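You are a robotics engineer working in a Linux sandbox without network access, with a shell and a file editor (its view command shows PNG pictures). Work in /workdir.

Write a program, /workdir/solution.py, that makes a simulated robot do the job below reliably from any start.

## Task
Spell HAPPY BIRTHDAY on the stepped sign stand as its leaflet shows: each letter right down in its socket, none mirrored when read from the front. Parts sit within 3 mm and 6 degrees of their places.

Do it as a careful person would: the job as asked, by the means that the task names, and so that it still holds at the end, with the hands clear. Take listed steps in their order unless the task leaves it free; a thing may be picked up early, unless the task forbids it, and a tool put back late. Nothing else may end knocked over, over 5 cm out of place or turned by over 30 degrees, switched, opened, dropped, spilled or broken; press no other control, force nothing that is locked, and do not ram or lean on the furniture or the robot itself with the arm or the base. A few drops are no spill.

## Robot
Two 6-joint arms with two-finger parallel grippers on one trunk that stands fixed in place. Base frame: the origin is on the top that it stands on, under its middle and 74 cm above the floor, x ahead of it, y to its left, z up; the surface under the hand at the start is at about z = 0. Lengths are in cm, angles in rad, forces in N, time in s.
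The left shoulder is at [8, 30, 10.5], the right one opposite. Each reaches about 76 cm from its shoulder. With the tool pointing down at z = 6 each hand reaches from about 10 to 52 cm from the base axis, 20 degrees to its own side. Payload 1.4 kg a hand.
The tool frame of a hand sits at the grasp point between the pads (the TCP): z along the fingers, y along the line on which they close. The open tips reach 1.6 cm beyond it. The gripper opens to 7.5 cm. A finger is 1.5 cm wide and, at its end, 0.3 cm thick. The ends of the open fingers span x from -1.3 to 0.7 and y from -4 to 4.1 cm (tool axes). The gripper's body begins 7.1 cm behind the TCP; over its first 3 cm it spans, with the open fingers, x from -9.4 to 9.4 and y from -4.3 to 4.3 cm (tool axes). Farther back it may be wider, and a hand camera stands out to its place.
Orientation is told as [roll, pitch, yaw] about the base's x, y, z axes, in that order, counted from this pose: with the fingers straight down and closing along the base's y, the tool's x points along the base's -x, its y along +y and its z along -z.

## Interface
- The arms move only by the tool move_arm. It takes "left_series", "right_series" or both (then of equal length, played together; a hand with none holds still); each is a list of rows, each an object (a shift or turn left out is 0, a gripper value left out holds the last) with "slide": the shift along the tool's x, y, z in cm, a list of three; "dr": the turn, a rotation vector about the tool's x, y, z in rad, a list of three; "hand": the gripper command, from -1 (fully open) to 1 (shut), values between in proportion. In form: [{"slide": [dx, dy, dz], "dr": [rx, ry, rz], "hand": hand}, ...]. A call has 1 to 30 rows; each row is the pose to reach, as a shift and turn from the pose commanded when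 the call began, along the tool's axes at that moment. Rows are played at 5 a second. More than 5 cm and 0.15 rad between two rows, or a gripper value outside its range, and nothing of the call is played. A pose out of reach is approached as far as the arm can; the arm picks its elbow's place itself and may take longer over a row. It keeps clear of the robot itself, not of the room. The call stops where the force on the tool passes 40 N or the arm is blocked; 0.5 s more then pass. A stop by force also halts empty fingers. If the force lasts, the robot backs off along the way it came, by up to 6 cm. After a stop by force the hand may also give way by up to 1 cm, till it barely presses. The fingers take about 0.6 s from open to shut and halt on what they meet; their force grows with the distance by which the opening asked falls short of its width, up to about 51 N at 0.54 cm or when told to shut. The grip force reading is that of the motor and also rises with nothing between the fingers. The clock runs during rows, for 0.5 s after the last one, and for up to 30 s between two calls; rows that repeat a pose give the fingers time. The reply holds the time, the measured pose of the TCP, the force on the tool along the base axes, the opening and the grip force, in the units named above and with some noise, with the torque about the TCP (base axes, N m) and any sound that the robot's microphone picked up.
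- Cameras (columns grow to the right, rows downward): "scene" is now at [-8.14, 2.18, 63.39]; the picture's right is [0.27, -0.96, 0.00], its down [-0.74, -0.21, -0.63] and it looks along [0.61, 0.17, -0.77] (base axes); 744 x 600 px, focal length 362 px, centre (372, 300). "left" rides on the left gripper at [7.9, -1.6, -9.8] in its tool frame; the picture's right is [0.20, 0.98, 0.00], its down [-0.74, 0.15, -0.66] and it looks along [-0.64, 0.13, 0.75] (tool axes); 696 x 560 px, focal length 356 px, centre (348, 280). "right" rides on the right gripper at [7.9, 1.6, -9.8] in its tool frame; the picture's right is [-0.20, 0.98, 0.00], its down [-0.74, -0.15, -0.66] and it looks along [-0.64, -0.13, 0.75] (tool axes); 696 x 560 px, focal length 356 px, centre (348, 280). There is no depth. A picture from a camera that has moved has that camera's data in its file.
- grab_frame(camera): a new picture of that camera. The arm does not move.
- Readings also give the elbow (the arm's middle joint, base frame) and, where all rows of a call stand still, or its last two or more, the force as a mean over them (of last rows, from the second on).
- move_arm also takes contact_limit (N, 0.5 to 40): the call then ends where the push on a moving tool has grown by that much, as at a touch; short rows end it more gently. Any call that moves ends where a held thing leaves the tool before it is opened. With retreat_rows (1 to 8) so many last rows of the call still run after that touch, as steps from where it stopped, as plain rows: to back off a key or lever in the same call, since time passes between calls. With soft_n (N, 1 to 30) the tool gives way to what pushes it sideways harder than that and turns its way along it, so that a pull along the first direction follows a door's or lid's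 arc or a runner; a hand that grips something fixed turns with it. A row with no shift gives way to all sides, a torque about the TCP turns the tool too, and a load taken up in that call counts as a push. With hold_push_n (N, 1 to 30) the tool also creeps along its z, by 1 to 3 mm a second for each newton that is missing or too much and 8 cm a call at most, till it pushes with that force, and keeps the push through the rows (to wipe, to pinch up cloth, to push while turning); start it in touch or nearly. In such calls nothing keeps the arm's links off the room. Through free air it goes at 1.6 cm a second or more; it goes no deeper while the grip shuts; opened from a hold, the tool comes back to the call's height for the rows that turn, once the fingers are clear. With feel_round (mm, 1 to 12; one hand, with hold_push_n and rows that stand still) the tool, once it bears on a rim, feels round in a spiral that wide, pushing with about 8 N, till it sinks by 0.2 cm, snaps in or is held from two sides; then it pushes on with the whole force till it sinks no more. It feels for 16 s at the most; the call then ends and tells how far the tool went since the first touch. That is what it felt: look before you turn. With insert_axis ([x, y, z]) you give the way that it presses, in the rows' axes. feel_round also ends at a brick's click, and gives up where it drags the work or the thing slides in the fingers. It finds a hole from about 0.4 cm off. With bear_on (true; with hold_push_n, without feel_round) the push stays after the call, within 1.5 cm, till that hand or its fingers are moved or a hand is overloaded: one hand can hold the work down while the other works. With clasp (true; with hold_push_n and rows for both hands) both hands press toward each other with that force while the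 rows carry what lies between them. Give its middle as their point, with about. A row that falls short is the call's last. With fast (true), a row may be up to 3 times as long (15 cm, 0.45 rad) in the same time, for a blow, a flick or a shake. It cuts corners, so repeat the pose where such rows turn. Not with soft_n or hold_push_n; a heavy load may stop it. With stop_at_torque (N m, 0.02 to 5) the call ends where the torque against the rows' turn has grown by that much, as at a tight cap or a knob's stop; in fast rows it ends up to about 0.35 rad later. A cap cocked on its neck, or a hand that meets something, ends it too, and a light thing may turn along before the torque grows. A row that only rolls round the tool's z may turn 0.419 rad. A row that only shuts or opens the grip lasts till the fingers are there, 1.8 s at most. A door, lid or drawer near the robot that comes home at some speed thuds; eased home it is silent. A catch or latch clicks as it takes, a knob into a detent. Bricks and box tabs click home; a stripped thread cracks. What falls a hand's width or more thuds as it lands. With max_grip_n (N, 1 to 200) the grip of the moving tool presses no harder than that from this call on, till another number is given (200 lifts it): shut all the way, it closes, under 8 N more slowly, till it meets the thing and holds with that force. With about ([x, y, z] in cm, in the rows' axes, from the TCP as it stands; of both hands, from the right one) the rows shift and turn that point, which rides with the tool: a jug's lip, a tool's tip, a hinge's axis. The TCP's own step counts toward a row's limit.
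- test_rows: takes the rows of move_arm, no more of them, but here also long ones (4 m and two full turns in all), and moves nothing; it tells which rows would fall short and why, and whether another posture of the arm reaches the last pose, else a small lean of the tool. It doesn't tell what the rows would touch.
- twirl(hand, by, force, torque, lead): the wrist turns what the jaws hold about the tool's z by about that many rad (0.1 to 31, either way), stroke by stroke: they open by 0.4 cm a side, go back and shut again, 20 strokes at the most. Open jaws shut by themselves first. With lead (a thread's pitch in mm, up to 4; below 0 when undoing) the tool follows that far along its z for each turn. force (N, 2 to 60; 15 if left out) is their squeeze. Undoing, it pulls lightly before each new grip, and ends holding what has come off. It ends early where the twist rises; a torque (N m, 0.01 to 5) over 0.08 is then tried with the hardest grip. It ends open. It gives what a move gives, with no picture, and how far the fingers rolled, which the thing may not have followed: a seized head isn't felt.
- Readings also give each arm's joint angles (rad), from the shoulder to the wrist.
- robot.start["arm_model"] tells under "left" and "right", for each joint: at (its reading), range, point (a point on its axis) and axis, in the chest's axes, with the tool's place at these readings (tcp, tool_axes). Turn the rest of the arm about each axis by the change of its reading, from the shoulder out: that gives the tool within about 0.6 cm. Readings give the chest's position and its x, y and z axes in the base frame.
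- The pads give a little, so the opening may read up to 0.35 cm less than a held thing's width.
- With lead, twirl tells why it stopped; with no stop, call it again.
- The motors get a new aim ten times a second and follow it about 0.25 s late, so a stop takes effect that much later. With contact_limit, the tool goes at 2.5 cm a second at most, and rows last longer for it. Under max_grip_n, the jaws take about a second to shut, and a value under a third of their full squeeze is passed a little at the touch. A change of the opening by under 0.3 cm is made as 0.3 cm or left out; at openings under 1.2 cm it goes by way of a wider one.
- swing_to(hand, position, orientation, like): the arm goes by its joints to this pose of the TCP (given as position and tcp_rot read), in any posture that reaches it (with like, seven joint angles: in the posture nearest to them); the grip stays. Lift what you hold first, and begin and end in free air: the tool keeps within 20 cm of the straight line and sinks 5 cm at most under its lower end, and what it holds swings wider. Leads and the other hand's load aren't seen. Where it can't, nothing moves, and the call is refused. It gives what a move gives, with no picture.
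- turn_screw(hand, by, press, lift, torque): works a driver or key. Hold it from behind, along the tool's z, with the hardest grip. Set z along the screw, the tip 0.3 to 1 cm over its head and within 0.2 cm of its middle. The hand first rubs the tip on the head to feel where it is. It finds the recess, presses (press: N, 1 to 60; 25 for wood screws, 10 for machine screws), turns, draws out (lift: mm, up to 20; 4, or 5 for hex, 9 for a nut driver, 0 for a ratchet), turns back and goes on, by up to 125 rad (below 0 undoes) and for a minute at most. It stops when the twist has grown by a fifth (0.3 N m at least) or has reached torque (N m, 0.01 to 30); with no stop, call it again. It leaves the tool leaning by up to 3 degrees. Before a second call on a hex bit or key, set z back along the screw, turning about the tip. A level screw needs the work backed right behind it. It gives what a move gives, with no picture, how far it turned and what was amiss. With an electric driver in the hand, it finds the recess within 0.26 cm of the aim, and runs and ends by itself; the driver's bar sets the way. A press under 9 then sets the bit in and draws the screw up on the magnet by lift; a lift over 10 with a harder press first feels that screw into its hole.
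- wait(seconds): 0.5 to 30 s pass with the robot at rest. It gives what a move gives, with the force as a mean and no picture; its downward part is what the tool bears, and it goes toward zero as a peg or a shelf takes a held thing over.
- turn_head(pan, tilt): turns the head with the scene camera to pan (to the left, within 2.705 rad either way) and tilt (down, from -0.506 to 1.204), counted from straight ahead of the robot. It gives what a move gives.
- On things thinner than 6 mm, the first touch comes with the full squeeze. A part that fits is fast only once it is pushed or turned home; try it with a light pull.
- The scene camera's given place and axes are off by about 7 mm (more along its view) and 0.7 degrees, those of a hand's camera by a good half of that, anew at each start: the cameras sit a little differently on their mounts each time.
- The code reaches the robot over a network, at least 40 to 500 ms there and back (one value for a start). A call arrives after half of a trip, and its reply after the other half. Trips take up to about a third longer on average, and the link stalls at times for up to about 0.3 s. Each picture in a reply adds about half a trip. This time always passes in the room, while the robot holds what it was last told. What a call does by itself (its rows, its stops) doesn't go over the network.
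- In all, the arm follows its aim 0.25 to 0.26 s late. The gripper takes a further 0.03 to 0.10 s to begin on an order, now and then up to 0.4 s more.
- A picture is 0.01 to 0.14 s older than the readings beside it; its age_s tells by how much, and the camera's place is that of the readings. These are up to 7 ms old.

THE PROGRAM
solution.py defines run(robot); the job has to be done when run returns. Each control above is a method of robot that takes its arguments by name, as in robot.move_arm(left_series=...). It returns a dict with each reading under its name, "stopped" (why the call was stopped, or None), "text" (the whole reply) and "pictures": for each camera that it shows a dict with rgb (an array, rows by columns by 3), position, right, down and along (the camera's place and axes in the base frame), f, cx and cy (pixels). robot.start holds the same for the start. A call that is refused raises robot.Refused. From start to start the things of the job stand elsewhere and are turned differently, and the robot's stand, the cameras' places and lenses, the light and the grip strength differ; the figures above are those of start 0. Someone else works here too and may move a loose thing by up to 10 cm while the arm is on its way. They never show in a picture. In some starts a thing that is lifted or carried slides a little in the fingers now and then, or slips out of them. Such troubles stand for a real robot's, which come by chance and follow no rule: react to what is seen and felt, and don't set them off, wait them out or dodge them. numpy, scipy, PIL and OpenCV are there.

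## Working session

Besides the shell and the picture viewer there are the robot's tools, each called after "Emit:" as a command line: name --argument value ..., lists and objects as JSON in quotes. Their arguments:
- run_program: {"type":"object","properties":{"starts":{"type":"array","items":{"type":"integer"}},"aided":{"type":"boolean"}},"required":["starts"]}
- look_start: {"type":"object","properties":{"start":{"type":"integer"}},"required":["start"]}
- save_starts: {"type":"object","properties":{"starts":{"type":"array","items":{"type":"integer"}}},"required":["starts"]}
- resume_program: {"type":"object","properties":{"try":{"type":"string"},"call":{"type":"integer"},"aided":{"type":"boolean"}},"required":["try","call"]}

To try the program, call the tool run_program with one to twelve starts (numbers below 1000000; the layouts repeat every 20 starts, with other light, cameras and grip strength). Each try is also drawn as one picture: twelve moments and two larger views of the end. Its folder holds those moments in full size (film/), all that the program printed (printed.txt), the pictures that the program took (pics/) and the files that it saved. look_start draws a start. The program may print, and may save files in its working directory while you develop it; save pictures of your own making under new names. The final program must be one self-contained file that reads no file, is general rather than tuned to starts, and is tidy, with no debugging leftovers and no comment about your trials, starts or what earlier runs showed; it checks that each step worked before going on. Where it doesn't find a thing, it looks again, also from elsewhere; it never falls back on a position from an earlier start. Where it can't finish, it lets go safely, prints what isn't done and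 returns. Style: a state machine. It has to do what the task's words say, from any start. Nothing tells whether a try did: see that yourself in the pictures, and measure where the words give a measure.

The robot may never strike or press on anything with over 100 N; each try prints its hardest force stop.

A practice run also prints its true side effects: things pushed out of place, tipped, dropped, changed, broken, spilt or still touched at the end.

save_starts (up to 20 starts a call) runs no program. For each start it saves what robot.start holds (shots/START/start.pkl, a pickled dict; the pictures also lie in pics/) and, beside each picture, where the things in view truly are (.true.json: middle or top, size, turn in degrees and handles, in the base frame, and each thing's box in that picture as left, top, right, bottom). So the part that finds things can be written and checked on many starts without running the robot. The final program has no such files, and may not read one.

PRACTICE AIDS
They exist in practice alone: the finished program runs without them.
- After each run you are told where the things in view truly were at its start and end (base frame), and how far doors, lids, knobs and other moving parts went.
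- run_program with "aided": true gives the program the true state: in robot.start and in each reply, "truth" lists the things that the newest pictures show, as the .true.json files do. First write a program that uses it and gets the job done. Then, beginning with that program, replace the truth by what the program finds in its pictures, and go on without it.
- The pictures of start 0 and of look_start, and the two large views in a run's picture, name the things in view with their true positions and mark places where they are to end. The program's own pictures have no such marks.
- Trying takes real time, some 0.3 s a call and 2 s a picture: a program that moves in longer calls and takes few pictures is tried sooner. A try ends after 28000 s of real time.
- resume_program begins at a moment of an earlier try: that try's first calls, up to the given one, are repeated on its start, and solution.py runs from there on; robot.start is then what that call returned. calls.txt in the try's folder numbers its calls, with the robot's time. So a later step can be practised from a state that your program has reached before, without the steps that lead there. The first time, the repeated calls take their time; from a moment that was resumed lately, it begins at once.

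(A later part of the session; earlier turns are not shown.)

```bash
cd /workdir; sed -n 620,1120p solution.py
```

```text
    forearm = hand + FOREARM * np.sin(q[1] + q[2] - BEND)
    result = np.zeros(np.shape(joints))
    result[..., 1:4] = SAG * np.stack([forearm + UPPER_ARM * np.sin(q[1]), forearm, hand], -1)
    return result


def finger_bodies(tool, opening):
    """The fingers, slightly enlarged, as they stand in the way of the hand's camera."""
    bodies = []
    for sign in (-1, 1):
        corners = [(x, sign * (opening / 2 + y), z) for x, z, thickness in
                   ((0.5, 1.7, 0.45), (-1.2, 1.7, 0.45), (0.5, -1.0, 0.9), (0.5, -7, 2.9), (-7, -5, 2.9))
                   for y in (0, thickness)]
        bodies.append(Body(Shape([Convex(corners)]), tool))
    return bodies + [Body(Shape([box([-9.4, -4.9, -11], [1.6, 4.9, -6.3])]), tool)]


@functools.lru_cache
def hand_balls(side, opening):
    """Balls (x, y, z, radius in the tool frame) that fill the fingers, the gripper and its camera."""
    balls = []
    for z in (1.6, 1.2, 0.8, 0.3, -0.2, -0.8, -1.4, -2.1, -3.0, -4.0, -5.2):
        front, back = (np.interp(-z, -edge[:, 1], edge[:, 0]) for edge in (FINGER_FRONT, FINGER_BACK))
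        radius = np.interp(z, *FINGER_THICKNESS) / 2
        for sign in (-1, 1):
            balls += [(x, sign * opening / 2, z, 0) for x in (front, back)]
            balls += [(x, sign * (opening / 2 + radius), z, radius)
                      for x in np.linspace(back + radius, front - radius, 3)]
    balls += [(x, y, -8.2, 1.7) for x in (-8.2, -5.6, -3.0, -0.4) for y in (-2.9, 0, 2.9)]
    balls += [(-4.4, 0, z, 3.3) for z in (-11, -14, -17)]
    balls += [(8.7, -1.8 * SIDES[side], -10.7, 2.1), (5.5, -SIDES[side], -12, 1.8), (2, 0, -12, 1.8)]
    return np.array(balls)


def link_balls(points):
    """Centres and radii of balls along the upper arm, the forearm and the wrist."""
    marks = ((0, 1, (0, 0.2, 0.4, 0.6, 0.8, 1), 4.5), (1, 2, (0.2, 0.4, 0.6, 0.8, 1), 4.5),
             (2, 3, (0.5, 1), 3.8), (3, 4, (1,), 3.8))
    centres = [points[..., a, :] + part * (points[..., b, :] - points[..., a, :])
               for a, b, parts, _ in marks for part in parts]
    return np.stack(centres, -2), np.array([radius for _, _, parts, radius in marks for _ in parts])


def self_clearance(hand, radii, points, base):
    """Free space between an arm and the fixed parts of the robot, and between its hand and its upper arm."""
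    def apart(centres, sizes, balls):
        distances = cdist(centres.reshape(-1, 3), balls[:, :3]) - balls[:, 3]
        return (distances.min(1).reshape(len(centres), -1) - sizes).min(1)

    offsets, upper_arm = hand - points[:, :1], points[:, 1:2] - points[:, :1]
    along = np.clip(dot(offsets, upper_arm) / UPPER_ARM ** 2, 0, 1)
    folded = (np.linalg.norm(offsets - along[..., None] * upper_arm, axis=2) - radii).min(1) - 4.5
    fixed = np.vstack([POLE_BALLS, place_balls(base, BASE_BALLS)])
    return np.min([folded, apart(hand, radii, fixed), apart(*link_balls(points), POLE_BALLS)], axis=0)


def link_bodies(tool, points):
    """Rough hulls of an arm's links and gripper, as they stand in the way of the other cameras."""
    cube = np.array(list(itertools.product((-4.5, 4.5), repeat=3)))
    joints = [points[0] * [1, 1, 0], *points[:4]]
    hulls = [np.vstack([start + cube, end + cube]) for start, end in zip(joints, joints[1:])]
    hulls.append(place(tool, box([-10, -5, -20], [10.5, 5, -5]).corners))
    return [Body(Shape([Convex(hull)]), np.eye(4)) for hull in hulls]


# ---------------------------------------------------------------- moving an arm

ROW_SHIFT, ROW_TURN = 4.2, 0.135        # longest step between two rows of a call
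FINGERTIP = np.array([0.45, 3.9, 1.6])  # outermost point of an open finger, as its camera sees it
# Heights of the poses on the way up from a letter or a seat, and how far the hand may lean outward there.
RISES = ((0, 0.04), (1.3, 0.06), (2.5, 0.14), (3.8, 0.24), (5.0, 0.34), (6.5, 0.44))
# Usual size of an arm's errors: joint offsets, twist of the camera's mount, shift and tilt of the base.
ERROR_SPREAD = np.concatenate([np.repeat([0.008, 0.04, 0.3, 0.006], 3), [1.0, 0.6, 0.2, 0.015, 0.015]])


class Halted(Exception):
    """A move could not be made, or did not run to its end."""


class Arm:
    """One arm. Postures are joint angles as the motors read them; poses are calibrated ones."""

    def __init__(self, robot, side):
        self.robot, self.side = robot, side
        sign = SIDES[side]
        self.lens = from_axes([[0.202 * sign, 0.979, 0.002 * sign], [-0.738, 0.153 * sign, -0.657],
                               [-0.643, 0.133 * sign, 0.754]], [7.88, -1.57 * sign, -9.8])
        self.set_errors(np.zeros(len(ERROR_SPREAD)))
        self.grey = table_colour([robot.start['pictures'][side]])
        self.read(robot.start)
        self.command, self.in_step = self.posture, False
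        self.trim = np.zeros(6)         # what is added to a command to make up for friction and load

    def set_errors(self, errors):
        self.errors, self.offsets = errors, errors[:6]
        self.mount = self.lens @ from_twist(errors[6:12])
        hip = shift(HIP * [1, SIDES[self.side], 0])
        self.base = hip @ from_twist(np.append(errors[12:], 0)) @ inverse(hip)

    def read(self, reply):
        tool = shift(reply[self.side + '_position'])
        tool[:3, :3] = Rotation.from_euler('xyz', reply[self.side + '_tcp_rot']).as_matrix() @ DOWN[:3, :3]
        self.posture = self.posture_of(tool, np.delete(reply[self.side + '_joint angles'], 2))
        self.opening = reply[self.side + '_gripper_width']

    def posture_of(self, tool, rough):
        """The joint angles for a pose of the tool, where they agree with the rough ones; else those."""
        posture = solve_joints(self.side, tool)
        return posture if posture is not None and abs(posture - rough).max() < 0.2 else rough

    def frames(self, postures):
        tools, points = chain(self.side, postures + self.offsets + sag(postures))
        return self.base @ tools, place(self.base, points)

    def tool(self, posture=None):
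        return self.frames(self.posture if posture is None else posture)[0]

    def camera(self, posture=None):
        return self.tool(posture) @ self.mount

    def aim(self, tool, room=0.03):
        """The posture that brings the tool to a pose with that much room in every joint, or None."""
        joints = solve_joints(self.side, inverse(self.base) @ tool)
        if joints is None:
            return None
        posture = joints - self.offsets - sag(joints - self.offsets)
        return posture if min(leeway(joints), leeway(posture)) > room else None

    def ease(self, tool, most, about=1.6):
        """The pose, leant outward about a point on the tool's z by as little as the wrist needs; or None."""
        pivot = shift(place(tool, about * Z))
        axis = unit(np.cross(tool[:3, 3] - HIP * [1, SIDES[self.side], 1], Z))
        for angle in np.linspace(0, most, 5):
            leant = pivot @ turn(angle * axis) @ inverse(pivot) @ tool
            if self.aim(leant, 0.04) is not None:
                return leant
        return None

    def way_up(self, tool):
        """Poses from this one straight up, as far as the arm gets."""
        eased = (self.ease(shift(rise * Z) @ tool, lean) for rise, lean in RISES)
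        return list(itertools.takewhile(lambda pose: pose is not None, eased))

    def bodies(self):
        tool, points = self.frames(self.posture)
        return finger_bodies(tool, self.opening) + link_bodies(tool, points)

    def shoot(self):
        """A picture from the hand's camera, and the posture in which it was taken."""
        picture = self.robot.grab_frame(camera=self.side)['pictures'][self.side]
        read = from_axes([picture['right'], picture['down'], picture['along']], picture['position'])
        self.posture = self.posture_of(read @ inverse(self.lens), self.posture)
        return picture, self.posture

    def outlook(self, posture):
        """The pose of the hand's camera, and the parts of the arm that are in its way."""
        tool, points = self.frames(posture)
        return tool @ self.mount, finger_bodies(tool, self.opening) + link_bodies(tool, points)[:2]

    def look(self):
        picture, posture = self.shoot()
        return View(picture, self.grey, *self.outlook(posture))

    def play(self, commands, opening=None, **options):
        """One call through the commanded postures."""
        start, rows = chain(self.side, self.command)[0], []
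        for tool in chain(self.side, commands)[0]:
            twist = twist_between(start, tool)
            rows.append({'slide': twist[:3].tolist(), 'dr': twist[3:].tolist()})
            if opening is not None:
                rows[-1]['hand'] = float(np.clip(1 - opening / 3.77, -1, 1)) if opening < FULL_OPENING else -1.0
        try:
            reply = self.robot.move_arm(**{self.side + '_series': rows}, **options)
        except self.robot.Refused as refusal:
            raise Halted(str(refusal)) from None
        self.read(reply)
        self.command = np.array(commands[-1])
        trouble = reply['stopped'] or next((key for key in reply if 'out of reach' in key), None)
        if trouble:
            self.command, self.trim, self.in_step = self.posture, np.zeros(6), False
            raise Halted(trouble)

    def get_in_step(self):
        """Give an absolute command, so that the shifts of later rows start from a known pose."""
        tool = chain(self.side, self.posture)[0]
        angles = Rotation.from_matrix((tool @ DOWN)[:3, :3]).as_euler('xyz')
        try:
            reply = self.robot.swing_to(hand=self.side, position=tool[:3, 3].tolist(), orientation=angles.tolist(),
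                                        like=np.insert(self.posture, 2, 0).tolist())
        except self.robot.Refused:
            return
        self.command, self.trim, self.in_step = self.posture, np.zeros(6), True
        self.read(reply)

    def sweep(self, posture, opening=None):
        """Move all joints evenly to a posture, easing in and out."""
        self.trim = np.zeros(6)
        tools = chain(self.side, np.linspace(self.command, posture, 13))[0]
        steps = np.array([gap(*pair) for pair in zip(tools, tools[1:])]) / [ROW_SHIFT, ROW_TURN]
        length = 12 * steps.max()
        calls = int(length / 18) + 1
        eased = (1 - np.cos(np.linspace(0, math.pi, int(1.57 * length / calls) + 3)[1:])) / 2
        for end in np.linspace(self.command, posture, calls + 1)[1:]:
            self.play(self.command + eased[:, None] * (end - self.command), opening)

    def trimmed(self, posture):
        return np.clip(posture + self.trim, LOWEST + 0.002, HIGHEST - 0.002)

    def path(self, tools, step):
        """Commands along straight lines from the commanded pose through the given ones."""
        commands, start = [], self.tool(self.command - self.trim)
        for tool in tools:
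            twist, (length, angle) = twist_between(start, tool), gap(start, tool)
            count = int(max(length / step, angle / min(0.2 * step, 0.1))) + 1
            commands += [self.aim(start @ from_twist(twist * (i + 1) / count), 0.004) for i in range(count)]
            start = tool
        if any(command is None for command in commands):
            raise Halted('the way is out of reach')
        return [self.trimmed(command) for command in commands]

    def glide(self, *tools, step=1.0, **options):
        """Move the tool along straight lines, by about that many cm a row."""
        commands = self.path(tools, step)
        commands.append(commands[-1] if commands else self.command)
        for first in range(0, len(commands), 30):
            self.play(commands[first:first + 30], **options)

    def settle(self, tool, within=0.08, rounds=4, step=1.0):
        """Glide to a pose in free air, and correct the command until the joints are there."""
        self.glide(tool, step=step)
        wanted = self.command - self.trim
        for _ in range(rounds):
            length, angle = gap(self.tool(), tool)
            if length < within and angle < 0.1 * within:
                break
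            self.trim = np.clip(self.trim + wanted - self.posture, -0.03, 0.03)
            self.play([self.trimmed(wanted)] * 2)

    def come_down(self, high, low, within=0.06, rounds=4):
        """Reach the lower pose slowly from the higher one, so that friction acts as it will further down."""
        for count in range(rounds):
            if count:
                self.trim = np.clip(self.command - self.posture, -0.03, 0.03)
            self.glide(high, step=0.7)
            self.glide(low, step=0.15)
            if is_near(self.tool(), low, within, 0.2 * within) or self.tool()[2, 3] > high[2, 3]:
                break

    def rock(self, tool, about):
        """Keep the command at a pose while it wobbles round a point on the tool's z."""
        commands = []
        for row in range(26):
            angle, size = row * math.pi / 3, np.clip(min(row + 1, 23 - row) / 4, 0, 1)
            sway = size * np.array([math.cos(angle), math.sin(angle), 0])
            wobble = shift(0.3 * sway + about * Z) @ turn(0.05 * (np.cross(sway, Z) + size * math.sin(1.5 * angle) * Z))
            posture = self.aim(tool @ wobble @ shift(-about * Z), 0.004)
            commands.append(self.command if posture is None else self.trimmed(posture))
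        self.play(commands)

    def relax(self):
        """Stop pressing on what the hand has run up against."""
        self.play([self.trimmed(self.posture)] * 2)

    def rise(self):
        """Go straight up into free air."""
        tool = self.tool()
        way = [self.ease(shift(rise * Z) @ tool, lean + 0.04) for rise, lean in RISES[1:]]
        self.glide(*(pose for pose in way if pose is not None), step=1.3)

    def feel_down(self, depth):
        """Go down by that much, or until the hand meets something."""
        tool = self.tool()
        way = [self.ease(shift(-drop * Z) @ tool, 0.5) for drop in np.linspace(0, depth, 8)]
        with contextlib.suppress(Halted):
            self.glide(*(pose for pose in way if pose is not None), step=0.5, contact_limit=10)

    def set_opening(self, opening, rows=3):
        self.play([self.command] * rows, opening)


@dataclass
class Sighting:
    """The stand as a hand's camera saw it."""
    arm: Arm
    posture: np.ndarray
    view: View
    fit: Fit


def find_fingertips(views):
    """Pixels of the two open fingertips: the top of what is dark in all pictures alike."""
    dark = np.median([view.value for view in views], axis=0) < DARK
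    _, parts = cv2.connectedComponents(dark.astype(np.uint8))
    rows, columns = np.nonzero(parts == np.bincount(parts[dark], minlength=1).argmax())
    tips = []
    for half in (columns < views[0].centre[0], columns > views[0].centre[0]):
        if not half.any():
            return None
        top = rows[half].min()
        tips.append([columns[half & (rows <= top + 2)].mean(), top - 0.5])
    return np.array(tips)


def calibrate(sightings, stand):
    """Fit the errors of the arms and the pose of the stand to the sightings.

    Returns that pose and the sightings that agree with it; the others are left out, worst first.
    """
    if len(sightings) < 4:
        return stand, []
    arms = list(dict.fromkeys(sighting.arm for sighting in sightings))
    noise = np.diag(np.repeat([0.06, 0.0025], 3) ** 2)
    weights = [np.linalg.inv(np.linalg.cholesky(noise + np.linalg.inv(each.fit.information + 1e-3 * np.eye(6))))
               for each in sightings]
    seen = [inverse(each.view.pose) @ each.fit.pose for each in sightings]
    views = {arm: [each.view for each in sightings if each.arm is arm] for arm in arms}
    tips = {arm: find_fingertips(views[arm]) for arm in arms if len(views[arm]) >= 3}

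    def misfits(values):
        for arm, errors in zip(arms, np.split(values[3:], len(arms))):
            arm.set_errors(errors)
        parts = []
        for each, weight, relative in zip(sightings, weights, seen):
            pivot, sighted = shift(inverse(relative)[:3, 3]), each.arm.camera(each.posture) @ relative
            parts.append(weight @ twist_between(on_table(*values[:3]) @ pivot, sighted @ pivot))
        for arm, pixels in tips.items():
            if pixels is not None:
                local = place(inverse(arm.mount), FINGERTIP * [[1, -1, 1], [1, 1, 1]])
                view = views[arm][0]
                parts.append((view.centre + view.focal * local[:, :2] / local[:, 2:] - pixels).ravel() / 0.8)
        return np.concatenate(parts + [arm.errors / ERROR_SPREAD for arm in arms])

    start = np.concatenate([[*stand[:2, 3], heading(stand)]] + [arm.errors for arm in arms])
    scale = np.concatenate([[0.5, 0.5, 0.02]] + [ERROR_SPREAD] * len(arms))
    values = least_squares(misfits, start, loss='soft_l1', f_scale=2.0, x_scale=scale, ftol=1e-4).x
    misfit = np.sqrt((misfits(values)[:6 * len(sightings)].reshape(-1, 6) ** 2).mean(1))
    if misfit.max() > 3:
        return calibrate([each for index, each in enumerate(sightings) if index != misfit.argmax()], stand)
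    return on_table(*values[:3]), sightings


# ---------------------------------------------------------------- finding the things

GOOD, FAIR, POOR = 0.75, 0.58, 0.35     # qualities of fit: enough to recognise a letter, to confirm it, to doubt it
SURE = 0.15                             # lead from which it is known which side of a letter is the front


def blobs(mask, least):
    """Pixel coordinates of each patch of the mask that has at least that many."""
    count, parts, stats, _ = cv2.connectedComponentsWithStats(mask)
    for index in range(1, count):
        left, top, width, height, area = stats[index]
        if area >= least:
            yield np.argwhere(parts[top:top + height, left:left + width] == index)[:, ::-1] + [left, top]


def letters_in(stand, seats):
    return [Body(LETTERS[SEATS[number][0]], stand @ SEATS[number][1]) for number in seats]


def find_stand(view, seats=(), last=None):
    """The stand in a picture from afar, or None. It has letters in those seats, and is near its last pose."""
    def fit_from(guess, reaches=(8, 6, 4, 3, 3), others=()):
        return fit_pose(STAND, guess, [view], [3, 3, 0.5, 0.02, 0.02, 0.3], reaches, others)

    centre, radius = (np.zeros(2), 80) if last is None else (last[:2, 3], 18)
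    fits = []
    for pixels in blobs(cv2.morphologyEx(view.mask('wood'), cv2.MORPH_OPEN, np.ones((3, 3))), 600):
        points = view.at_height(pixels, 3.5)[:, :2]
        if np.linalg.norm(np.median(points, axis=0) - centre) > radius:
            continue
        middle, sides, angle = cv2.minAreaRect(points.astype(np.float32))
        if not 20 < max(sides) < 50:
            continue
        yaw = math.radians(angle + (90 if sides[1] > sides[0] else 0))
        for half, back, aslant in itertools.product((0, math.pi), (-4, -2, 0, 2, 4), (-0.1, 0, 0.1)):
            fits.append(fit_from(on_table(*middle, yaw + half + aslant) @ shift(back * Y)))
    if not fits:
        return None
    rough = max(fits, key=lambda fit: fit.hits).pose
    for aside, back in itertools.product((-PITCH, -PITCH / 2, 0, PITCH / 2, PITCH), (-1.5, 0, 1.5)):
        fits.append(fit_from(on_table(*rough[:2, 3], heading(rough)) @ shift([aside, back, 0])))
    best = max((fit_from(fit.pose, (3, 3), letters_in(fit.pose, seats))
                for fit in sorted(fits, key=lambda fit: fit.hits)[-8:]), key=lambda fit: fit.hits)
    return best if best.hits > 150 - 7 * len(seats) and best.share > 0.55 - 0.015 * len(seats) else None


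def confirm_stand(view, stand, seats, others):
    """How the stand fits at a pose; None if it fits better when shifted by whole sockets, which look alike."""
    kept, *shifted = (fit_pose(STAND, pose, [view], [0.1, 0.1, 0.1, 0.003, 0.003, 0.005], (3, 3),
                               letters_in(pose, seats) + others)
                      for pose in (stand @ shift(count * PITCH * X) for count in (0, -1, 1, -2, 2)))
    return kept if max(fit.hits for fit in shifted) < 1.08 * kept.hits + 12 else None


def cover_wood(view, stand):
    """The pose of the stand, turned round the camera until its outline covers the wood in the picture."""
    def cover(vectors):
        pixels = view.project(view.eye + rays @ Rotation.from_rotvec(-vectors).as_matrix())
        return cv2.remap(evidence, pixels.astype(np.float32), None, cv2.INTER_NEAREST).sum(1)

    evidence = np.where(view.mask('wood'), 1, -1 * (view.value > DARK)).astype(np.float32)
    rays = 30 * view.rays(np.mgrid[-150:view.size[0] + 150:12, -150:view.size[1] + 150:12].reshape(2, -1).T)
    rays = rays[np.isfinite(Body(STAND, stand).cast(view.eye, view.eye + rays))]
    if not len(rays):
        return stand
    ticks = np.linspace(-0.24, 0.24, 25)
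    turns = np.array(list(itertools.product(ticks, ticks, ticks[::3]))) @ view.pose[:3, :3].T
    covers = np.concatenate([cover(batch) for batch in np.array_split(turns, 100)])
    return turn_about(view.eye, turns[covers.argmax()]) @ stand


def sight_stand(view, stand):
    """Fit the stand in a hand's picture, or None. The camera may point well off, and the sockets look alike."""
    def best_fit(guesses):
        fits = [fit_pose(STAND, guess, [view], np.repeat([1.5, 0.06], 3), (24, 16, 10, 6, 4, 3, 3),
                         pivot=shift(place(inverse(guess), view.eye))) for guess in guesses]
        return max(fits, key=lambda fit: fit.hits)

    covering, steps = cover_wood(view, stand), (0 * X, -PITCH / 3 * X, PITCH / 3 * X, -0.8 * Y, 0.8 * Y)
    best = best_fit([stand, *(covering @ shift(step) for step in steps)])
    best = best_fit([best.pose @ shift(aside * X) for aside in (-PITCH, 0, PITCH)])
    return best if best.hits > 120 and best.share > 0.6 else None


def find_leaflet(view, guess):
    """The card behind the stand: the pose at which its outline has paper inside and less light outside."""
    half, _, ridge, height = LEAFLET_SIZE
    up = unit(np.array([0, ridge, height]))
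    foot = np.linspace(-half, half, 40)[:, None] * X
    rise = np.linspace(1, math.hypot(ridge, height), 20)[:, None] * up
    outline = np.vstack([foot, foot + rise[-1], rise - half * X, rise + half * X])
    outward = np.repeat([-up, up, -X, X], [40, 40, 20, 20], axis=0)
    best = guess
    for span, margin in (([10, 5, 0.2], 0.7), ([1.5, 1, 0.04], 0.3)):
        poses = np.array([best @ on_table(*step) for step in itertools.product(*np.linspace(-1, 1, 15) * np.c_[span])])
        sides = [np.einsum('nij,kj->nki', poses[:, :3, :3], outline + way * margin * outward) + poses[:, None, :3, 3]
                 for way in (-1, 1)]
        inner, outer = (cv2.remap(view.value, view.project(side).astype(np.float32), None, cv2.INTER_LINEAR)
                        for side in sides)
        best = poses[(np.clip(inner - outer, -0.15, 0.15) * (outer > 0.7)).mean(1).argmax()]
    return best


class Patch:
    """What a view tells about one colour round a point: 1 where it is, -1 where not, 0 where hidden."""

    DENSITY = 9.0   # pixels per cm

    def __init__(self, view, kind, point, radius, others):
        self.view, (self.glyph, self.foot) = view, LETTERS[kind].solids
        self.scale = self.DENSITY * view.depth(point) / view.focal
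        self.size = int(2 * radius * self.DENSITY)
        self.origin = view.project(point) - self.size / 2 / self.scale
        ticks = np.arange(self.size) / self.scale
        pixels = (np.stack(np.meshgrid(ticks, ticks), -1) + self.origin).astype(np.float32)
        own, hue, saturation = (cv2.remap(layer, pixels, None, cv2.INTER_NEAREST)
                                for layer in (view.mask(kind), view.hue, view.saturation))
        coarse = pixels[::2, ::2]
        points = view.eye + view.rays(coarse.reshape(-1, 2)) * (view.depth(point) - 1.0)
        clear = view.shows(points, others, border=0).reshape(coarse.shape[:2]).astype(np.uint8)
        clear = cv2.erode(cv2.resize(clear, own.shape, interpolation=cv2.INTER_NEAREST), np.ones((3, 3))) > 0
        coloured = (saturation > 0.4) & ((hue < 23) | (hue > 36) | (saturation > 0.72))
        self.evidence = (clear * np.where(own > 0, 1, np.where(coloured, -0.3, -1))).astype(np.float32)

    def draw(self, pose):
        """Where the colour of a letter at that pose shows."""
        canvas, layers = np.zeros((self.size, self.size), np.uint8), [(self.glyph.pieces, 1)]
        if (self.view.eye - pose[:3, 3]) @ pose[:3, 2] < FOOT[2]:
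            layers.append((self.foot.corners[None], 0))
        for pieces, colour in layers:
            for piece in ((self.view.project(place(pose, pieces)) - self.origin) * self.scale * 16).astype(np.int32):
                cv2.fillConvexPoly(canvas, cv2.convexHull(piece), colour, cv2.LINE_8, 4)
        return canvas

    def slide(self, pose):
        """Shift a pose over the table to where its outline covers the colour best; with that cover."""
        canvas = self.draw(pose)
        left, top, width, height = cv2.boundingRect(canvas)
        if width == 0:
            return 0.0, pose
        template = canvas[top:top + height, left:left + width].astype(np.float32)
        _, best, _, corner = cv2.minMaxLoc(cv2.matchTemplate(self.evidence, template, cv2.TM_CCORR))
        middle, step = place(pose, 3 * Z), np.subtract(corner, (left, top)) / self.scale
        moved = self.view.at_height(self.view.project(middle) + step, middle[2])
        return best, shift(moved - middle) @ pose

    def overlap(self, pose):
        """Agreement of the glyph's outline with the colour (0 to 1), and the share of it that is in sight."""
        canvas = self.draw(pose)
        inside, near = canvas > 0, cv2.dilate(canvas, np.ones((11, 11))) > 0
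        core = cv2.erode(canvas, np.ones((3, 3))) > 0
        both = (inside & (self.evidence > 0)).sum()
        wrong = -self.evidence[core & (self.evidence < 0)].sum() + (near & ~inside & (self.evidence > 0)).sum()
        return both / max(both + wrong, 1), (self.evidence[inside] != 0).sum() / max(inside.sum(), 1)


@dataclass(eq=False)
class Letter(Body):
    kind: str = ''
    quality: float = 0.0    # how well it fitted the picture, 0 to 1
```

Emit:
run_program --starts '[3008,3009,3010,3011,3012,3013,3014,3015]'

```text
start 3008: the program ran to its end; ended at 1298 s after 635 calls; force stops 0; side effects: none; picture: runs/052_start3008/film.png
truly, at the start (base frame, cm): birthday sign stand middle [43.3, 20.3, 3.4], turned -95.0 degrees; capital h sign letter middle [33.1, 4.6, 2.5], turned -68.0 degrees; capital p sign letter middle [46.9, -5.1, 2.5], turned 12.0 degrees; capital p sign letter middle [49.7, 44.8, 2.5], turned -29.0 degrees; capital y sign letter middle [32.6, 29.2, 2.5], turned -25.0 degrees; capital b sign letter middle [41.0, -2.4, 2.5], turned -129.0 degrees; capital i sign letter middle [39.4, 40.5, 2.5], turned 95.0 degrees; capital r sign letter middle [28.2, 23.3, 2.5], turned 138.0 degrees; capital t sign letter middle [30.2, 13.9, 2.5], turned -130.0 degrees; capital h sign letter middle [37.4, -10.6, 2.5], turned -111.0 degrees; capital d sign letter middle [29.1, 35.9, 2.5], turned 79.0 degrees; capital a sign letter middle [24.5, -5.9, 2.5], turned -172.0 degrees; capital y sign letter middle [42.0, 52.2, 2.5], turned -29.0 degrees; eraser bar middle [38.0, -22.0, 2.8], turned 0.0 degrees; parts rest middle [40.0, -22.0, 1.0], turned -90.0 degrees; screen panel middle [47.0, -22.0, 2.0], turned -90.0 degrees
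truly, at the end (base frame, cm): birthday sign stand middle [43.3, 20.3, 3.4], turned -95.0 degrees; capital h sign letter middle [47.2, 28.0, 8.5], turned 85.0 degrees; capital a sign letter middle [40.0, 10.5, 3.9], turned -95.0 degrees; capital p sign letter middle [46.2, 16.0, 8.5], turned -95.0 degrees; capital p sign letter middle [46.6, 20.0, 8.5], turned -95.0 degrees; capital y sign letter middle [45.9, 12.1, 8.5], turned -95.0 degrees; capital b sign letter middle [41.9, 34.4, 3.9], turned -94.0 degrees; capital i sign letter middle [41.6, 30.4, 3.9], turned 85.0 degrees; capital r sign letter middle [41.3, 26.5, 3.9], turned -95.0 degrees; capital t sign letter middle [40.9, 22.5, 3.9], turned 85.0 degrees; capital h sign letter middle [40.6, 18.5, 3.9], turned -95.0 degrees; capital d sign letter middle [40.3, 14.5, 3.9], turned -94.0 degrees; capital a sign letter middle [46.9, 24.0, 8.5], turned 85.0 degrees; capital y sign letter middle [39.7, 6.5, 3.9], turned -95.0 degrees
HAPPY BIRTHDAY stands on the sign.

start 3009: the program ran to its end; ended at 1057 s after 596 calls; force stops 0; side effects: none; picture: runs/052_start3009/film.png
truly, at the start (base frame, cm): birthday sign stand middle [43.0, 24.0, 3.4], turned -96.0 degrees; capital h sign letter middle [27.4, 8.4, 2.5], turned -68.0 degrees; capital a sign letter middle [23.2, 36.5, 2.5], turned 90.0 degrees; capital p sign letter middle [49.3, -3.4, 2.5], turned -147.0 degrees; capital p sign letter middle [48.4, 46.2, 2.5], turned -71.0 degrees; capital y sign letter middle [25.5, 29.5, 2.5], turned 6.0 degrees; capital b sign letter middle [41.2, 0.8, 2.5], turned -128.0 degrees; capital i sign letter middle [38.3, 46.7, 2.5], turned 127.0 degrees; capital r sign letter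 middle [32.2, 24.9, 2.5], turned 57.0 degrees; capital t sign letter middle [29.3, 18.2, 2.5], turned -150.0 degrees; capital h sign letter middle [44.1, -8.0, 2.5], turned -64.0 degrees; capital d sign letter middle [30.6, 31.3, 2.5], turned 70.0 degrees; capital a sign letter middle [33.4, -5.7, 2.5], turned 166.0 degrees; capital y sign letter middle [51.2, 51.4, 2.5], turned -37.0 degrees; eraser bar middle [38.0, -22.0, 2.8], turned 0.0 degrees; parts rest middle [40.0, -22.0, 1.0], turned -90.0 degrees
truly, at the end (base frame, cm): birthday sign stand middle [43.0, 24.0, 3.4], turned -96.0 degrees; capital h sign letter middle [47.0, 31.7, 8.5], turned 85.0 degrees; capital a sign letter middle [39.6, 14.3, 3.9], turned 85.0 degrees; capital p sign letter middle [45.9, 19.7, 8.5], turned -95.0 degrees; capital p sign letter middle [46.3, 23.7, 8.5], turned -95.0 degrees; capital y sign letter middle [39.2, 10.3, 3.9], turned -95.0 degrees; capital b sign letter middle [41.9, 38.2, 3.9], turned -95.0 degrees; capital i sign letter middle [41.5, 34.2, 3.9], turned 84.0 degrees; capital r sign letter middle [41.1, 30.2, 3.9], turned -95.0 degrees; capital t sign letter middle [40.7, 26.2, 3.9], turned -96.0 degrees; capital h sign letter middle [40.3, 22.3, 3.9], turned 84.0 degrees; capital d sign letter middle [40.0, 18.3, 3.9], turned -96.0 degrees; capital a sign letter middle [46.7, 27.7, 8.5], turned 85.0 degrees; capital y sign letter middle [45.5, 15.7, 8.5], turned -95.0 degrees
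HAPPY BIRTHDAY stands on the sign.

start 3010: the program ran to its end; ended at 964 s after 576 calls; force stops 0; side effects: none; picture: runs/052_start3010/film.png
truly, at the start (base frame, cm): birthday sign stand middle [38.1, 9.1, 3.4], turned -86.0 degrees; capital h sign letter middle [20.5, -2.3, 2.5], turned -113.0 degrees; capital a sign letter middle [25.6, 39.1, 2.5], turned 116.0 degrees; capital p sign letter middle [45.3, -14.2, 2.5], turned -144.0 degrees; capital p sign letter middle [37.8, 31.2, 2.5], turned -41.0 degrees; capital y sign letter middle [17.5, 4.0, 2.5], turned 2.0 degrees; capital b sign letter middle [21.6, -8.4, 2.5], turned -76.0 degrees; capital i sign letter middle [28.8, 31.3, 2.5], turned -54.0 degrees; capital r sign letter middle [26.7, 5.7, 2.5], turned -13.0 degrees; capital t sign letter middle [21.1, 9.0, 2.5], turned -161.0 degrees; capital h sign letter middle [35.0, -21.8, 2.5], turned 24.0 degrees; capital d sign letter middle [28.5, 19.3, 2.5], turned 89.0 degrees; capital a sign letter middle [28.5, -21.9, 2.5], turned 151.0 degrees; capital y sign letter middle [39.7, 38.8, 2.5], turned -100.0 degrees; screen panel middle [42.0, -37.0, 2.0], turned -90.0 degrees; eraser bar middle [33.0, -37.0, 2.8], turned 0.0 degrees
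truly, at the end (base frame, cm): birthday sign stand middle [38.1, 9.1, 3.4], turned -86.0 degrees; capital h sign letter middle [40.9, 17.3, 8.5], turned -86.0 degrees; capital a sign letter middle [41.1, 13.3, 8.5], turned -86.0 degrees; capital p sign letter middle [41.7, 5.4, 8.5], turned -87.0 degrees; capital p sign letter middle [41.4, 9.3, 8.5], turned -86.0 degrees; capital y sign letter middle [41.9, 1.3, 8.5], turned 94.0 degrees; capital b sign letter middle [34.7, 22.9, 3.9], turned -86.0 degrees; capital i sign letter middle [34.9, 18.9, 3.9], turned -86.0 degrees; capital r sign letter middle [35.2, 14.9, 3.9], turned -86.0 degrees; capital t sign letter middle [35.5, 11.0, 3.9], turned 94.0 degrees; capital h sign letter middle [35.8, 6.9, 3.9], turned 94.0 degrees; capital d sign letter middle [36.0, 3.0, 3.9], turned -86.0 degrees; capital a sign letter middle [36.3, -1.0, 3.9], turned -85.0 degrees; capital y sign letter middle [36.6, -5.0, 3.9], turned 94.0 degrees; drawing stylus middle [25.9, -37.0, 2.1], turned -90.0 degrees
HAPPY BIRTHDAY stands on the sign.

start 3011: the program ran to its end; ended at 995 s after 612 calls; force stops 0; side effects: none; picture: runs/052_start3011/film.png
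truly, at the start (base frame, cm): birthday sign stand middle [36.9, -0.3, 3.4], turned -91.0 degrees; capital h sign letter middle [20.2, -15.1, 2.5], turned -110.0 degrees; capital a sign letter middle [32.3, 33.7, 2.5], turned 61.0 degrees; capital p sign letter middle [44.3, -20.2, 2.5], turned -179.0 degrees; capital p sign letter middle [54.2, 17.7, 2.5], turned -67.0 degrees; capital y sign letter middle [22.3, 7.2, 2.5], turned -18.0 degrees; capital b sign letter middle [30.2, -20.3, 2.5], turned -94.0 degrees; capital i sign letter middle [19.3, 17.2, 2.5], turned 151.0 degrees; capital r sign letter middle [26.7, -7.8, 2.5], turned -137.0 degrees; capital t sign letter middle [18.7, -0.3, 2.5], turned -148.0 degrees; capital h sign letter middle [36.8, -25.4, 2.5], turned 97.0 degrees; capital d sign letter middle [36.8, 26.6, 2.5], turned 75.0 degrees; capital a sign letter middle [14.9, -12.8, 2.5], turned -102.0 degrees; capital y sign letter middle [45.4, 36.4, 2.5], turned -178.0 degrees; screen panel middle [42.0, -42.0, 2.0], turned -90.0 degrees; parts rest middle [35.0, -42.0, 1.0], turned -90.0 degrees
truly, at the end (base frame, cm): birthday sign stand middle [36.9, -0.3, 3.4], turned -91.0 degrees; capital h sign letter middle [40.4, 7.6, 8.5], turned -91.0 degrees; capital a sign letter middle [34.2, -10.3, 3.9], turned -91.0 degrees; capital p sign letter middle [40.2, -0.4, 8.5], turned -92.0 degrees; capital p sign letter middle [40.2, -4.4, 8.5], turned -91.0 degrees; capital y sign letter middle [40.1, -8.4, 8.5], turned 89.0 degrees; capital b sign letter middle [34.7, 13.7, 3.9], turned -91.0 degrees; capital i sign letter middle [34.7, 9.7, 3.9], turned 89.0 degrees; capital r sign letter middle [34.5, 5.7, 3.9], turned -91.0 degrees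; capital t sign letter middle [34.5, 1.7, 3.9], turned -92.0 degrees; capital h sign letter middle [34.4, -2.3, 3.9], turned 88.0 degrees; capital d sign letter middle [34.3, -6.3, 3.9], turned -91.0 degrees; capital a sign letter middle [40.3, 3.6, 8.5], turned -91.0 degrees; capital y sign letter middle [34.2, -14.3, 3.9], turned 89.0 degrees; drawing stylus middle [25.9, -42.0, 2.1], turned -90.0 degrees
HAPPY BIRTHDAY stands on the sign.

start 3012: the program ran to its end; ended at 1053 s after 638 calls; force stops 0; side effects: none; picture: runs/052_start3012/film.png
truly, at the start (base frame, cm): birthday sign stand middle [42.6, 21.7, 3.4], turned -95.0 degrees; capital h sign letter middle [28.5, 9.0, 2.5], turned -93.0 degrees; capital a sign letter middle [25.5, 39.1, 2.5], turned -110.0 degrees; capital p sign letter middle [46.8, 0.1, 2.5], turned -160.0 degrees; capital p sign letter middle [40.8, 48.8, 2.5], turned -27.0 degrees; capital y sign letter middle [27.8, 29.8, 2.5], turned -7.0 degrees; capital b sign letter middle [36.5, 0.2, 2.5], turned -107.0 degrees; capital i sign letter middle [32.3, 47.2, 2.5], turned 115.0 degrees; capital r sign letter middle [26.8, 25.3, 2.5], turned -9.0 degrees; capital t sign letter middle [25.7, 14.7, 2.5], turned -129.0 degrees; capital h sign letter middle [53.4, -6.9, 2.5], turned -81.0 degrees; capital d sign letter middle [38.6, 43.4, 2.5], turned 58.0 degrees; capital a sign letter middle [41.7, -5.0, 2.5], turned 166.0 degrees; capital y sign letter middle [52.7, 51.8, 2.5], turned -39.0 degrees; eraser bar middle [38.0, -22.0, 2.8], turned 0.0 degrees; parts rest middle [40.0, -22.0, 1.0], turned -90.0 degrees
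truly, at the end (base frame, cm): birthday sign stand middle [42.7, 21.7, 3.4], turned -95.0 degrees; capital h sign letter middle [46.6, 29.4, 8.5], turned 85.0 degrees; capital a sign letter middle [46.3, 25.4, 8.5], turned 86.0 degrees; capital p sign letter middle [45.6, 17.4, 8.5], turned -95.0 degrees; capital p sign letter middle [45.9, 21.4, 8.5], turned -95.0 degrees; capital y sign letter middle [45.3, 13.4, 8.5], turned -95.0 degrees; capital b sign letter middle [41.3, 35.9, 3.9], turned -95.0 degrees; capital i sign letter middle [41.0, 31.9, 3.9], turned 85.0 degrees; capital r sign letter middle [40.7, 27.9, 3.9], turned -94.0 degrees; capital t sign letter middle [40.3, 23.9, 3.9], turned -95.0 degrees; capital h sign letter middle [40.0, 19.9, 3.9], turned 86.0 degrees; capital d sign letter middle [39.6, 15.9, 3.9], turned -95.0 degrees; capital a sign letter middle [39.3, 12.0, 3.9], turned -95.0 degrees; capital y sign letter middle [39.0, 7.9, 3.9], turned -95.0 degrees
HAPPY BIRTHDAY stands on the sign.

start 3013: the program ran to its end; ended at 1065 s after 663 calls; force stops 0; side effects: none; picture: runs/052_start3013/film.png
truly, at the start (base frame, cm): birthday sign stand middle [45.4, 4.0, 3.4], turned -94.0 degrees; capital h sign letter middle [35.2, -1.8, 2.5], turned -80.0 degrees; capital a sign letter middle [32.5, 38.3, 2.5], turned 78.0 degrees; capital p sign letter middle [55.8, -18.4, 2.5], turned -154.0 degrees; capital p sign letter middle [34.3, 23.9, 2.5], turned -129.0 degrees; capital y sign letter middle [31.9, 18.9, 2.5], turned 6.0 degrees; capital b sign letter middle [42.6, -17.3, 2.5], turned -174.0 degrees; capital i sign letter middle [39.4, 32.1, 2.5], turned 122.0 degrees; capital r sign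 letter middle [32.3, 8.8, 2.5], turned -49.0 degrees; capital t sign letter middle [26.1, 1.6, 2.5], turned 142.0 degrees; capital h sign letter middle [45.4, -26.4, 2.5], turned -117.0 degrees; capital d sign letter middle [32.9, 29.4, 2.5], turned -46.0 degrees; capital a sign letter middle [24.8, -8.4, 2.5], turned -178.0 degrees; capital y sign letter middle [38.1, 41.2, 2.5], turned -96.0 degrees; eraser bar middle [38.0, -37.0, 2.8], turned 0.0 degrees; parts rest middle [40.0, -37.0, 1.0], turned -90.0 degrees
truly, at the end (base frame, cm): birthday sign stand middle [45.4, 4.0, 3.4], turned -94.0 degrees; capital h sign letter middle [49.3, 11.8, 8.5], turned -95.0 degrees; capital a sign letter middle [42.1, -5.7, 3.9], turned -95.0 degrees; capital p sign letter middle [48.4, -0.2, 8.5], turned -95.0 degrees; capital p sign letter middle [48.7, 3.8, 8.5], turned -94.0 degrees; capital y sign letter middle [48.1, -4.2, 8.5], turned 85.0 degrees; capital b sign letter middle [44.0, 18.2, 3.9], turned -94.0 degrees; capital i sign letter middle [43.7, 14.2, 3.9], turned -94.0 degrees; capital r sign letter middle [43.3, 10.2, 3.9], turned -94.0 degrees; capital t sign letter middle [43.1, 6.2, 3.9], turned 86.0 degrees; capital h sign letter middle [42.8, 2.2, 3.9], turned -94.0 degrees; capital d sign letter middle [42.4, -1.8, 3.9], turned -95.0 degrees; capital a sign letter middle [49.0, 7.8, 8.5], turned 86.0 degrees; capital y sign letter middle [41.9, -9.7, 3.9], turned -94.0 degrees
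HAPPY BIRTHDAY stands on the sign.

start 3014: the program ran to its end; ended at 888 s after 534 calls; force stops 0; side effects: none; picture: runs/052_start3014/film.png
truly, at the start (base frame, cm): birthday sign stand middle [37.8, 18.3, 3.4], turned -87.0 degrees; capital h sign letter middle [23.9, 0.4, 2.5], turned -75.0 degrees; capital a sign letter middle [29.0, 48.1, 2.5], turned 86.0 degrees; capital p sign letter middle [40.0, -6.6, 2.5], turned -101.0 degrees; capital p sign letter middle [44.1, 40.5, 2.5], turned -72.0 degrees; capital y sign letter middle [24.0, 27.9, 2.5], turned -149.0 degrees; capital b sign letter middle [31.6, -6.9, 2.5], turned -75.0 degrees; capital i sign letter middle [31.4, 41.1, 2.5], turned 96.0 degrees; capital r sign letter middle [26.1, 15.8, 2.5], turned -163.0 degrees; capital t sign letter middle [21.9, 6.7, 2.5], turned -144.0 degrees; capital h sign letter middle [32.2, -15.2, 2.5], turned -58.0 degrees; capital d sign letter middle [20.1, 36.6, 2.5], turned 119.0 degrees; capital a sign letter middle [24.0, -14.0, 2.5], turned -29.0 degrees; capital y sign letter middle [37.7, 45.1, 2.5], turned -59.0 degrees; screen panel middle [42.0, -27.0, 2.0], turned -90.0 degrees; eraser bar middle [33.0, -27.0, 2.8], turned 0.0 degrees
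truly, at the end (base frame, cm): birthday sign stand middle [37.8, 18.3, 3.4], turned -87.0 degrees; capital h sign letter middle [40.7, 26.5, 8.5], turned -87.0 degrees; capital a sign letter middle [40.9, 22.5, 8.5], turned -87.0 degrees; capital p sign letter middle [41.3, 14.5, 8.5], turned -87.0 degrees; capital p sign letter middle [41.0, 18.5, 8.5], turned -87.0 degrees; capital y sign letter middle [35.9, 4.2, 3.9], turned 93.0 degrees; capital b sign letter middle [34.6, 32.2, 3.9], turned -87.0 degrees; capital i sign letter middle [34.8, 28.2, 3.9], turned 93.0 degrees; capital r sign letter middle [35.0, 24.2, 3.9], turned -87.0 degrees; capital t sign letter middle [35.2, 20.2, 3.9], turned 93.0 degrees; capital h sign letter middle [35.4, 16.2, 3.9], turned -87.0 degrees; capital d sign letter middle [35.5, 12.2, 3.9], turned -87.0 degrees; capital a sign letter middle [35.7, 8.2, 3.9], turned 92.0 degrees; capital y sign letter middle [41.4, 10.5, 8.5], turned 93.0 degrees
HAPPY BIRTHDAY stands on the sign.

start 3015: the program ran to its end; ended at 1236 s after 627 calls; force stops 0; side effects: none; picture: runs/052_start3015/film.png
truly, at the start (base frame, cm): birthday sign stand middle [41.0, 8.4, 3.4], turned -92.0 degrees; capital h sign letter middle [29.0, -9.2, 2.5], turned -104.0 degrees; capital a sign letter middle [19.1, 26.1, 2.5], turned 48.0 degrees; capital p sign letter middle [41.7, -11.8, 2.5], turned 173.0 degrees; capital p sign letter middle [41.6, 33.2, 2.5], turned 130.0 degrees; capital y sign letter middle [24.4, 13.1, 2.5], turned -9.0 degrees; capital b sign letter middle [34.4, -17.1, 2.5], turned -20.0 degrees; capital i sign letter middle [32.7, 32.9, 2.5], turned 129.0 degrees; capital r sign letter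 middle [31.4, 0.8, 2.5], turned -103.0 degrees; capital t sign letter middle [19.9, 3.9, 2.5], turned -104.0 degrees; capital h sign letter middle [44.3, -23.9, 2.5], turned -113.0 degrees; capital d sign letter middle [29.4, 23.5, 2.5], turned 38.0 degrees; capital a sign letter middle [24.2, -8.0, 2.5], turned -94.0 degrees; capital y sign letter middle [42.4, 38.9, 2.5], turned 56.0 degrees; screen panel middle [42.0, -37.0, 2.0], turned -90.0 degrees; eraser bar middle [33.0, -37.0, 2.8], turned 0.0 degrees
truly, at the end (base frame, cm): birthday sign stand middle [41.0, 8.4, 3.4], turned -92.0 degrees; capital h sign letter middle [44.6, 16.2, 8.5], turned -92.0 degrees; capital a sign letter middle [38.1, -1.5, 3.9], turned -92.0 degrees; capital p sign letter middle [44.3, 8.3, 8.5], turned -92.0 degrees; capital p sign letter middle [44.1, 4.3, 8.5], turned -92.0 degrees; capital y sign letter middle [43.9, 0.3, 8.5], turned 88.0 degrees; capital b sign letter middle [39.0, 22.5, 3.9], turned -92.0 degrees; capital i sign letter middle [38.9, 18.5, 3.9], turned -92.0 degrees; capital r sign letter middle [38.7, 14.5, 3.9], turned -92.0 degrees; capital t sign letter middle [38.5, 10.5, 3.9], turned -92.0 degrees; capital h sign letter middle [38.4, 6.5, 3.9], turned -93.0 degrees; capital d sign letter middle [38.2, 2.5, 3.9], turned -92.0 degrees; capital a sign letter middle [44.4, 12.3, 8.5], turned -92.0 degrees; capital y sign letter middle [37.9, -5.5, 3.9], turned -93.0 degrees
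HAPPY BIRTHDAY stands on the sign.
```

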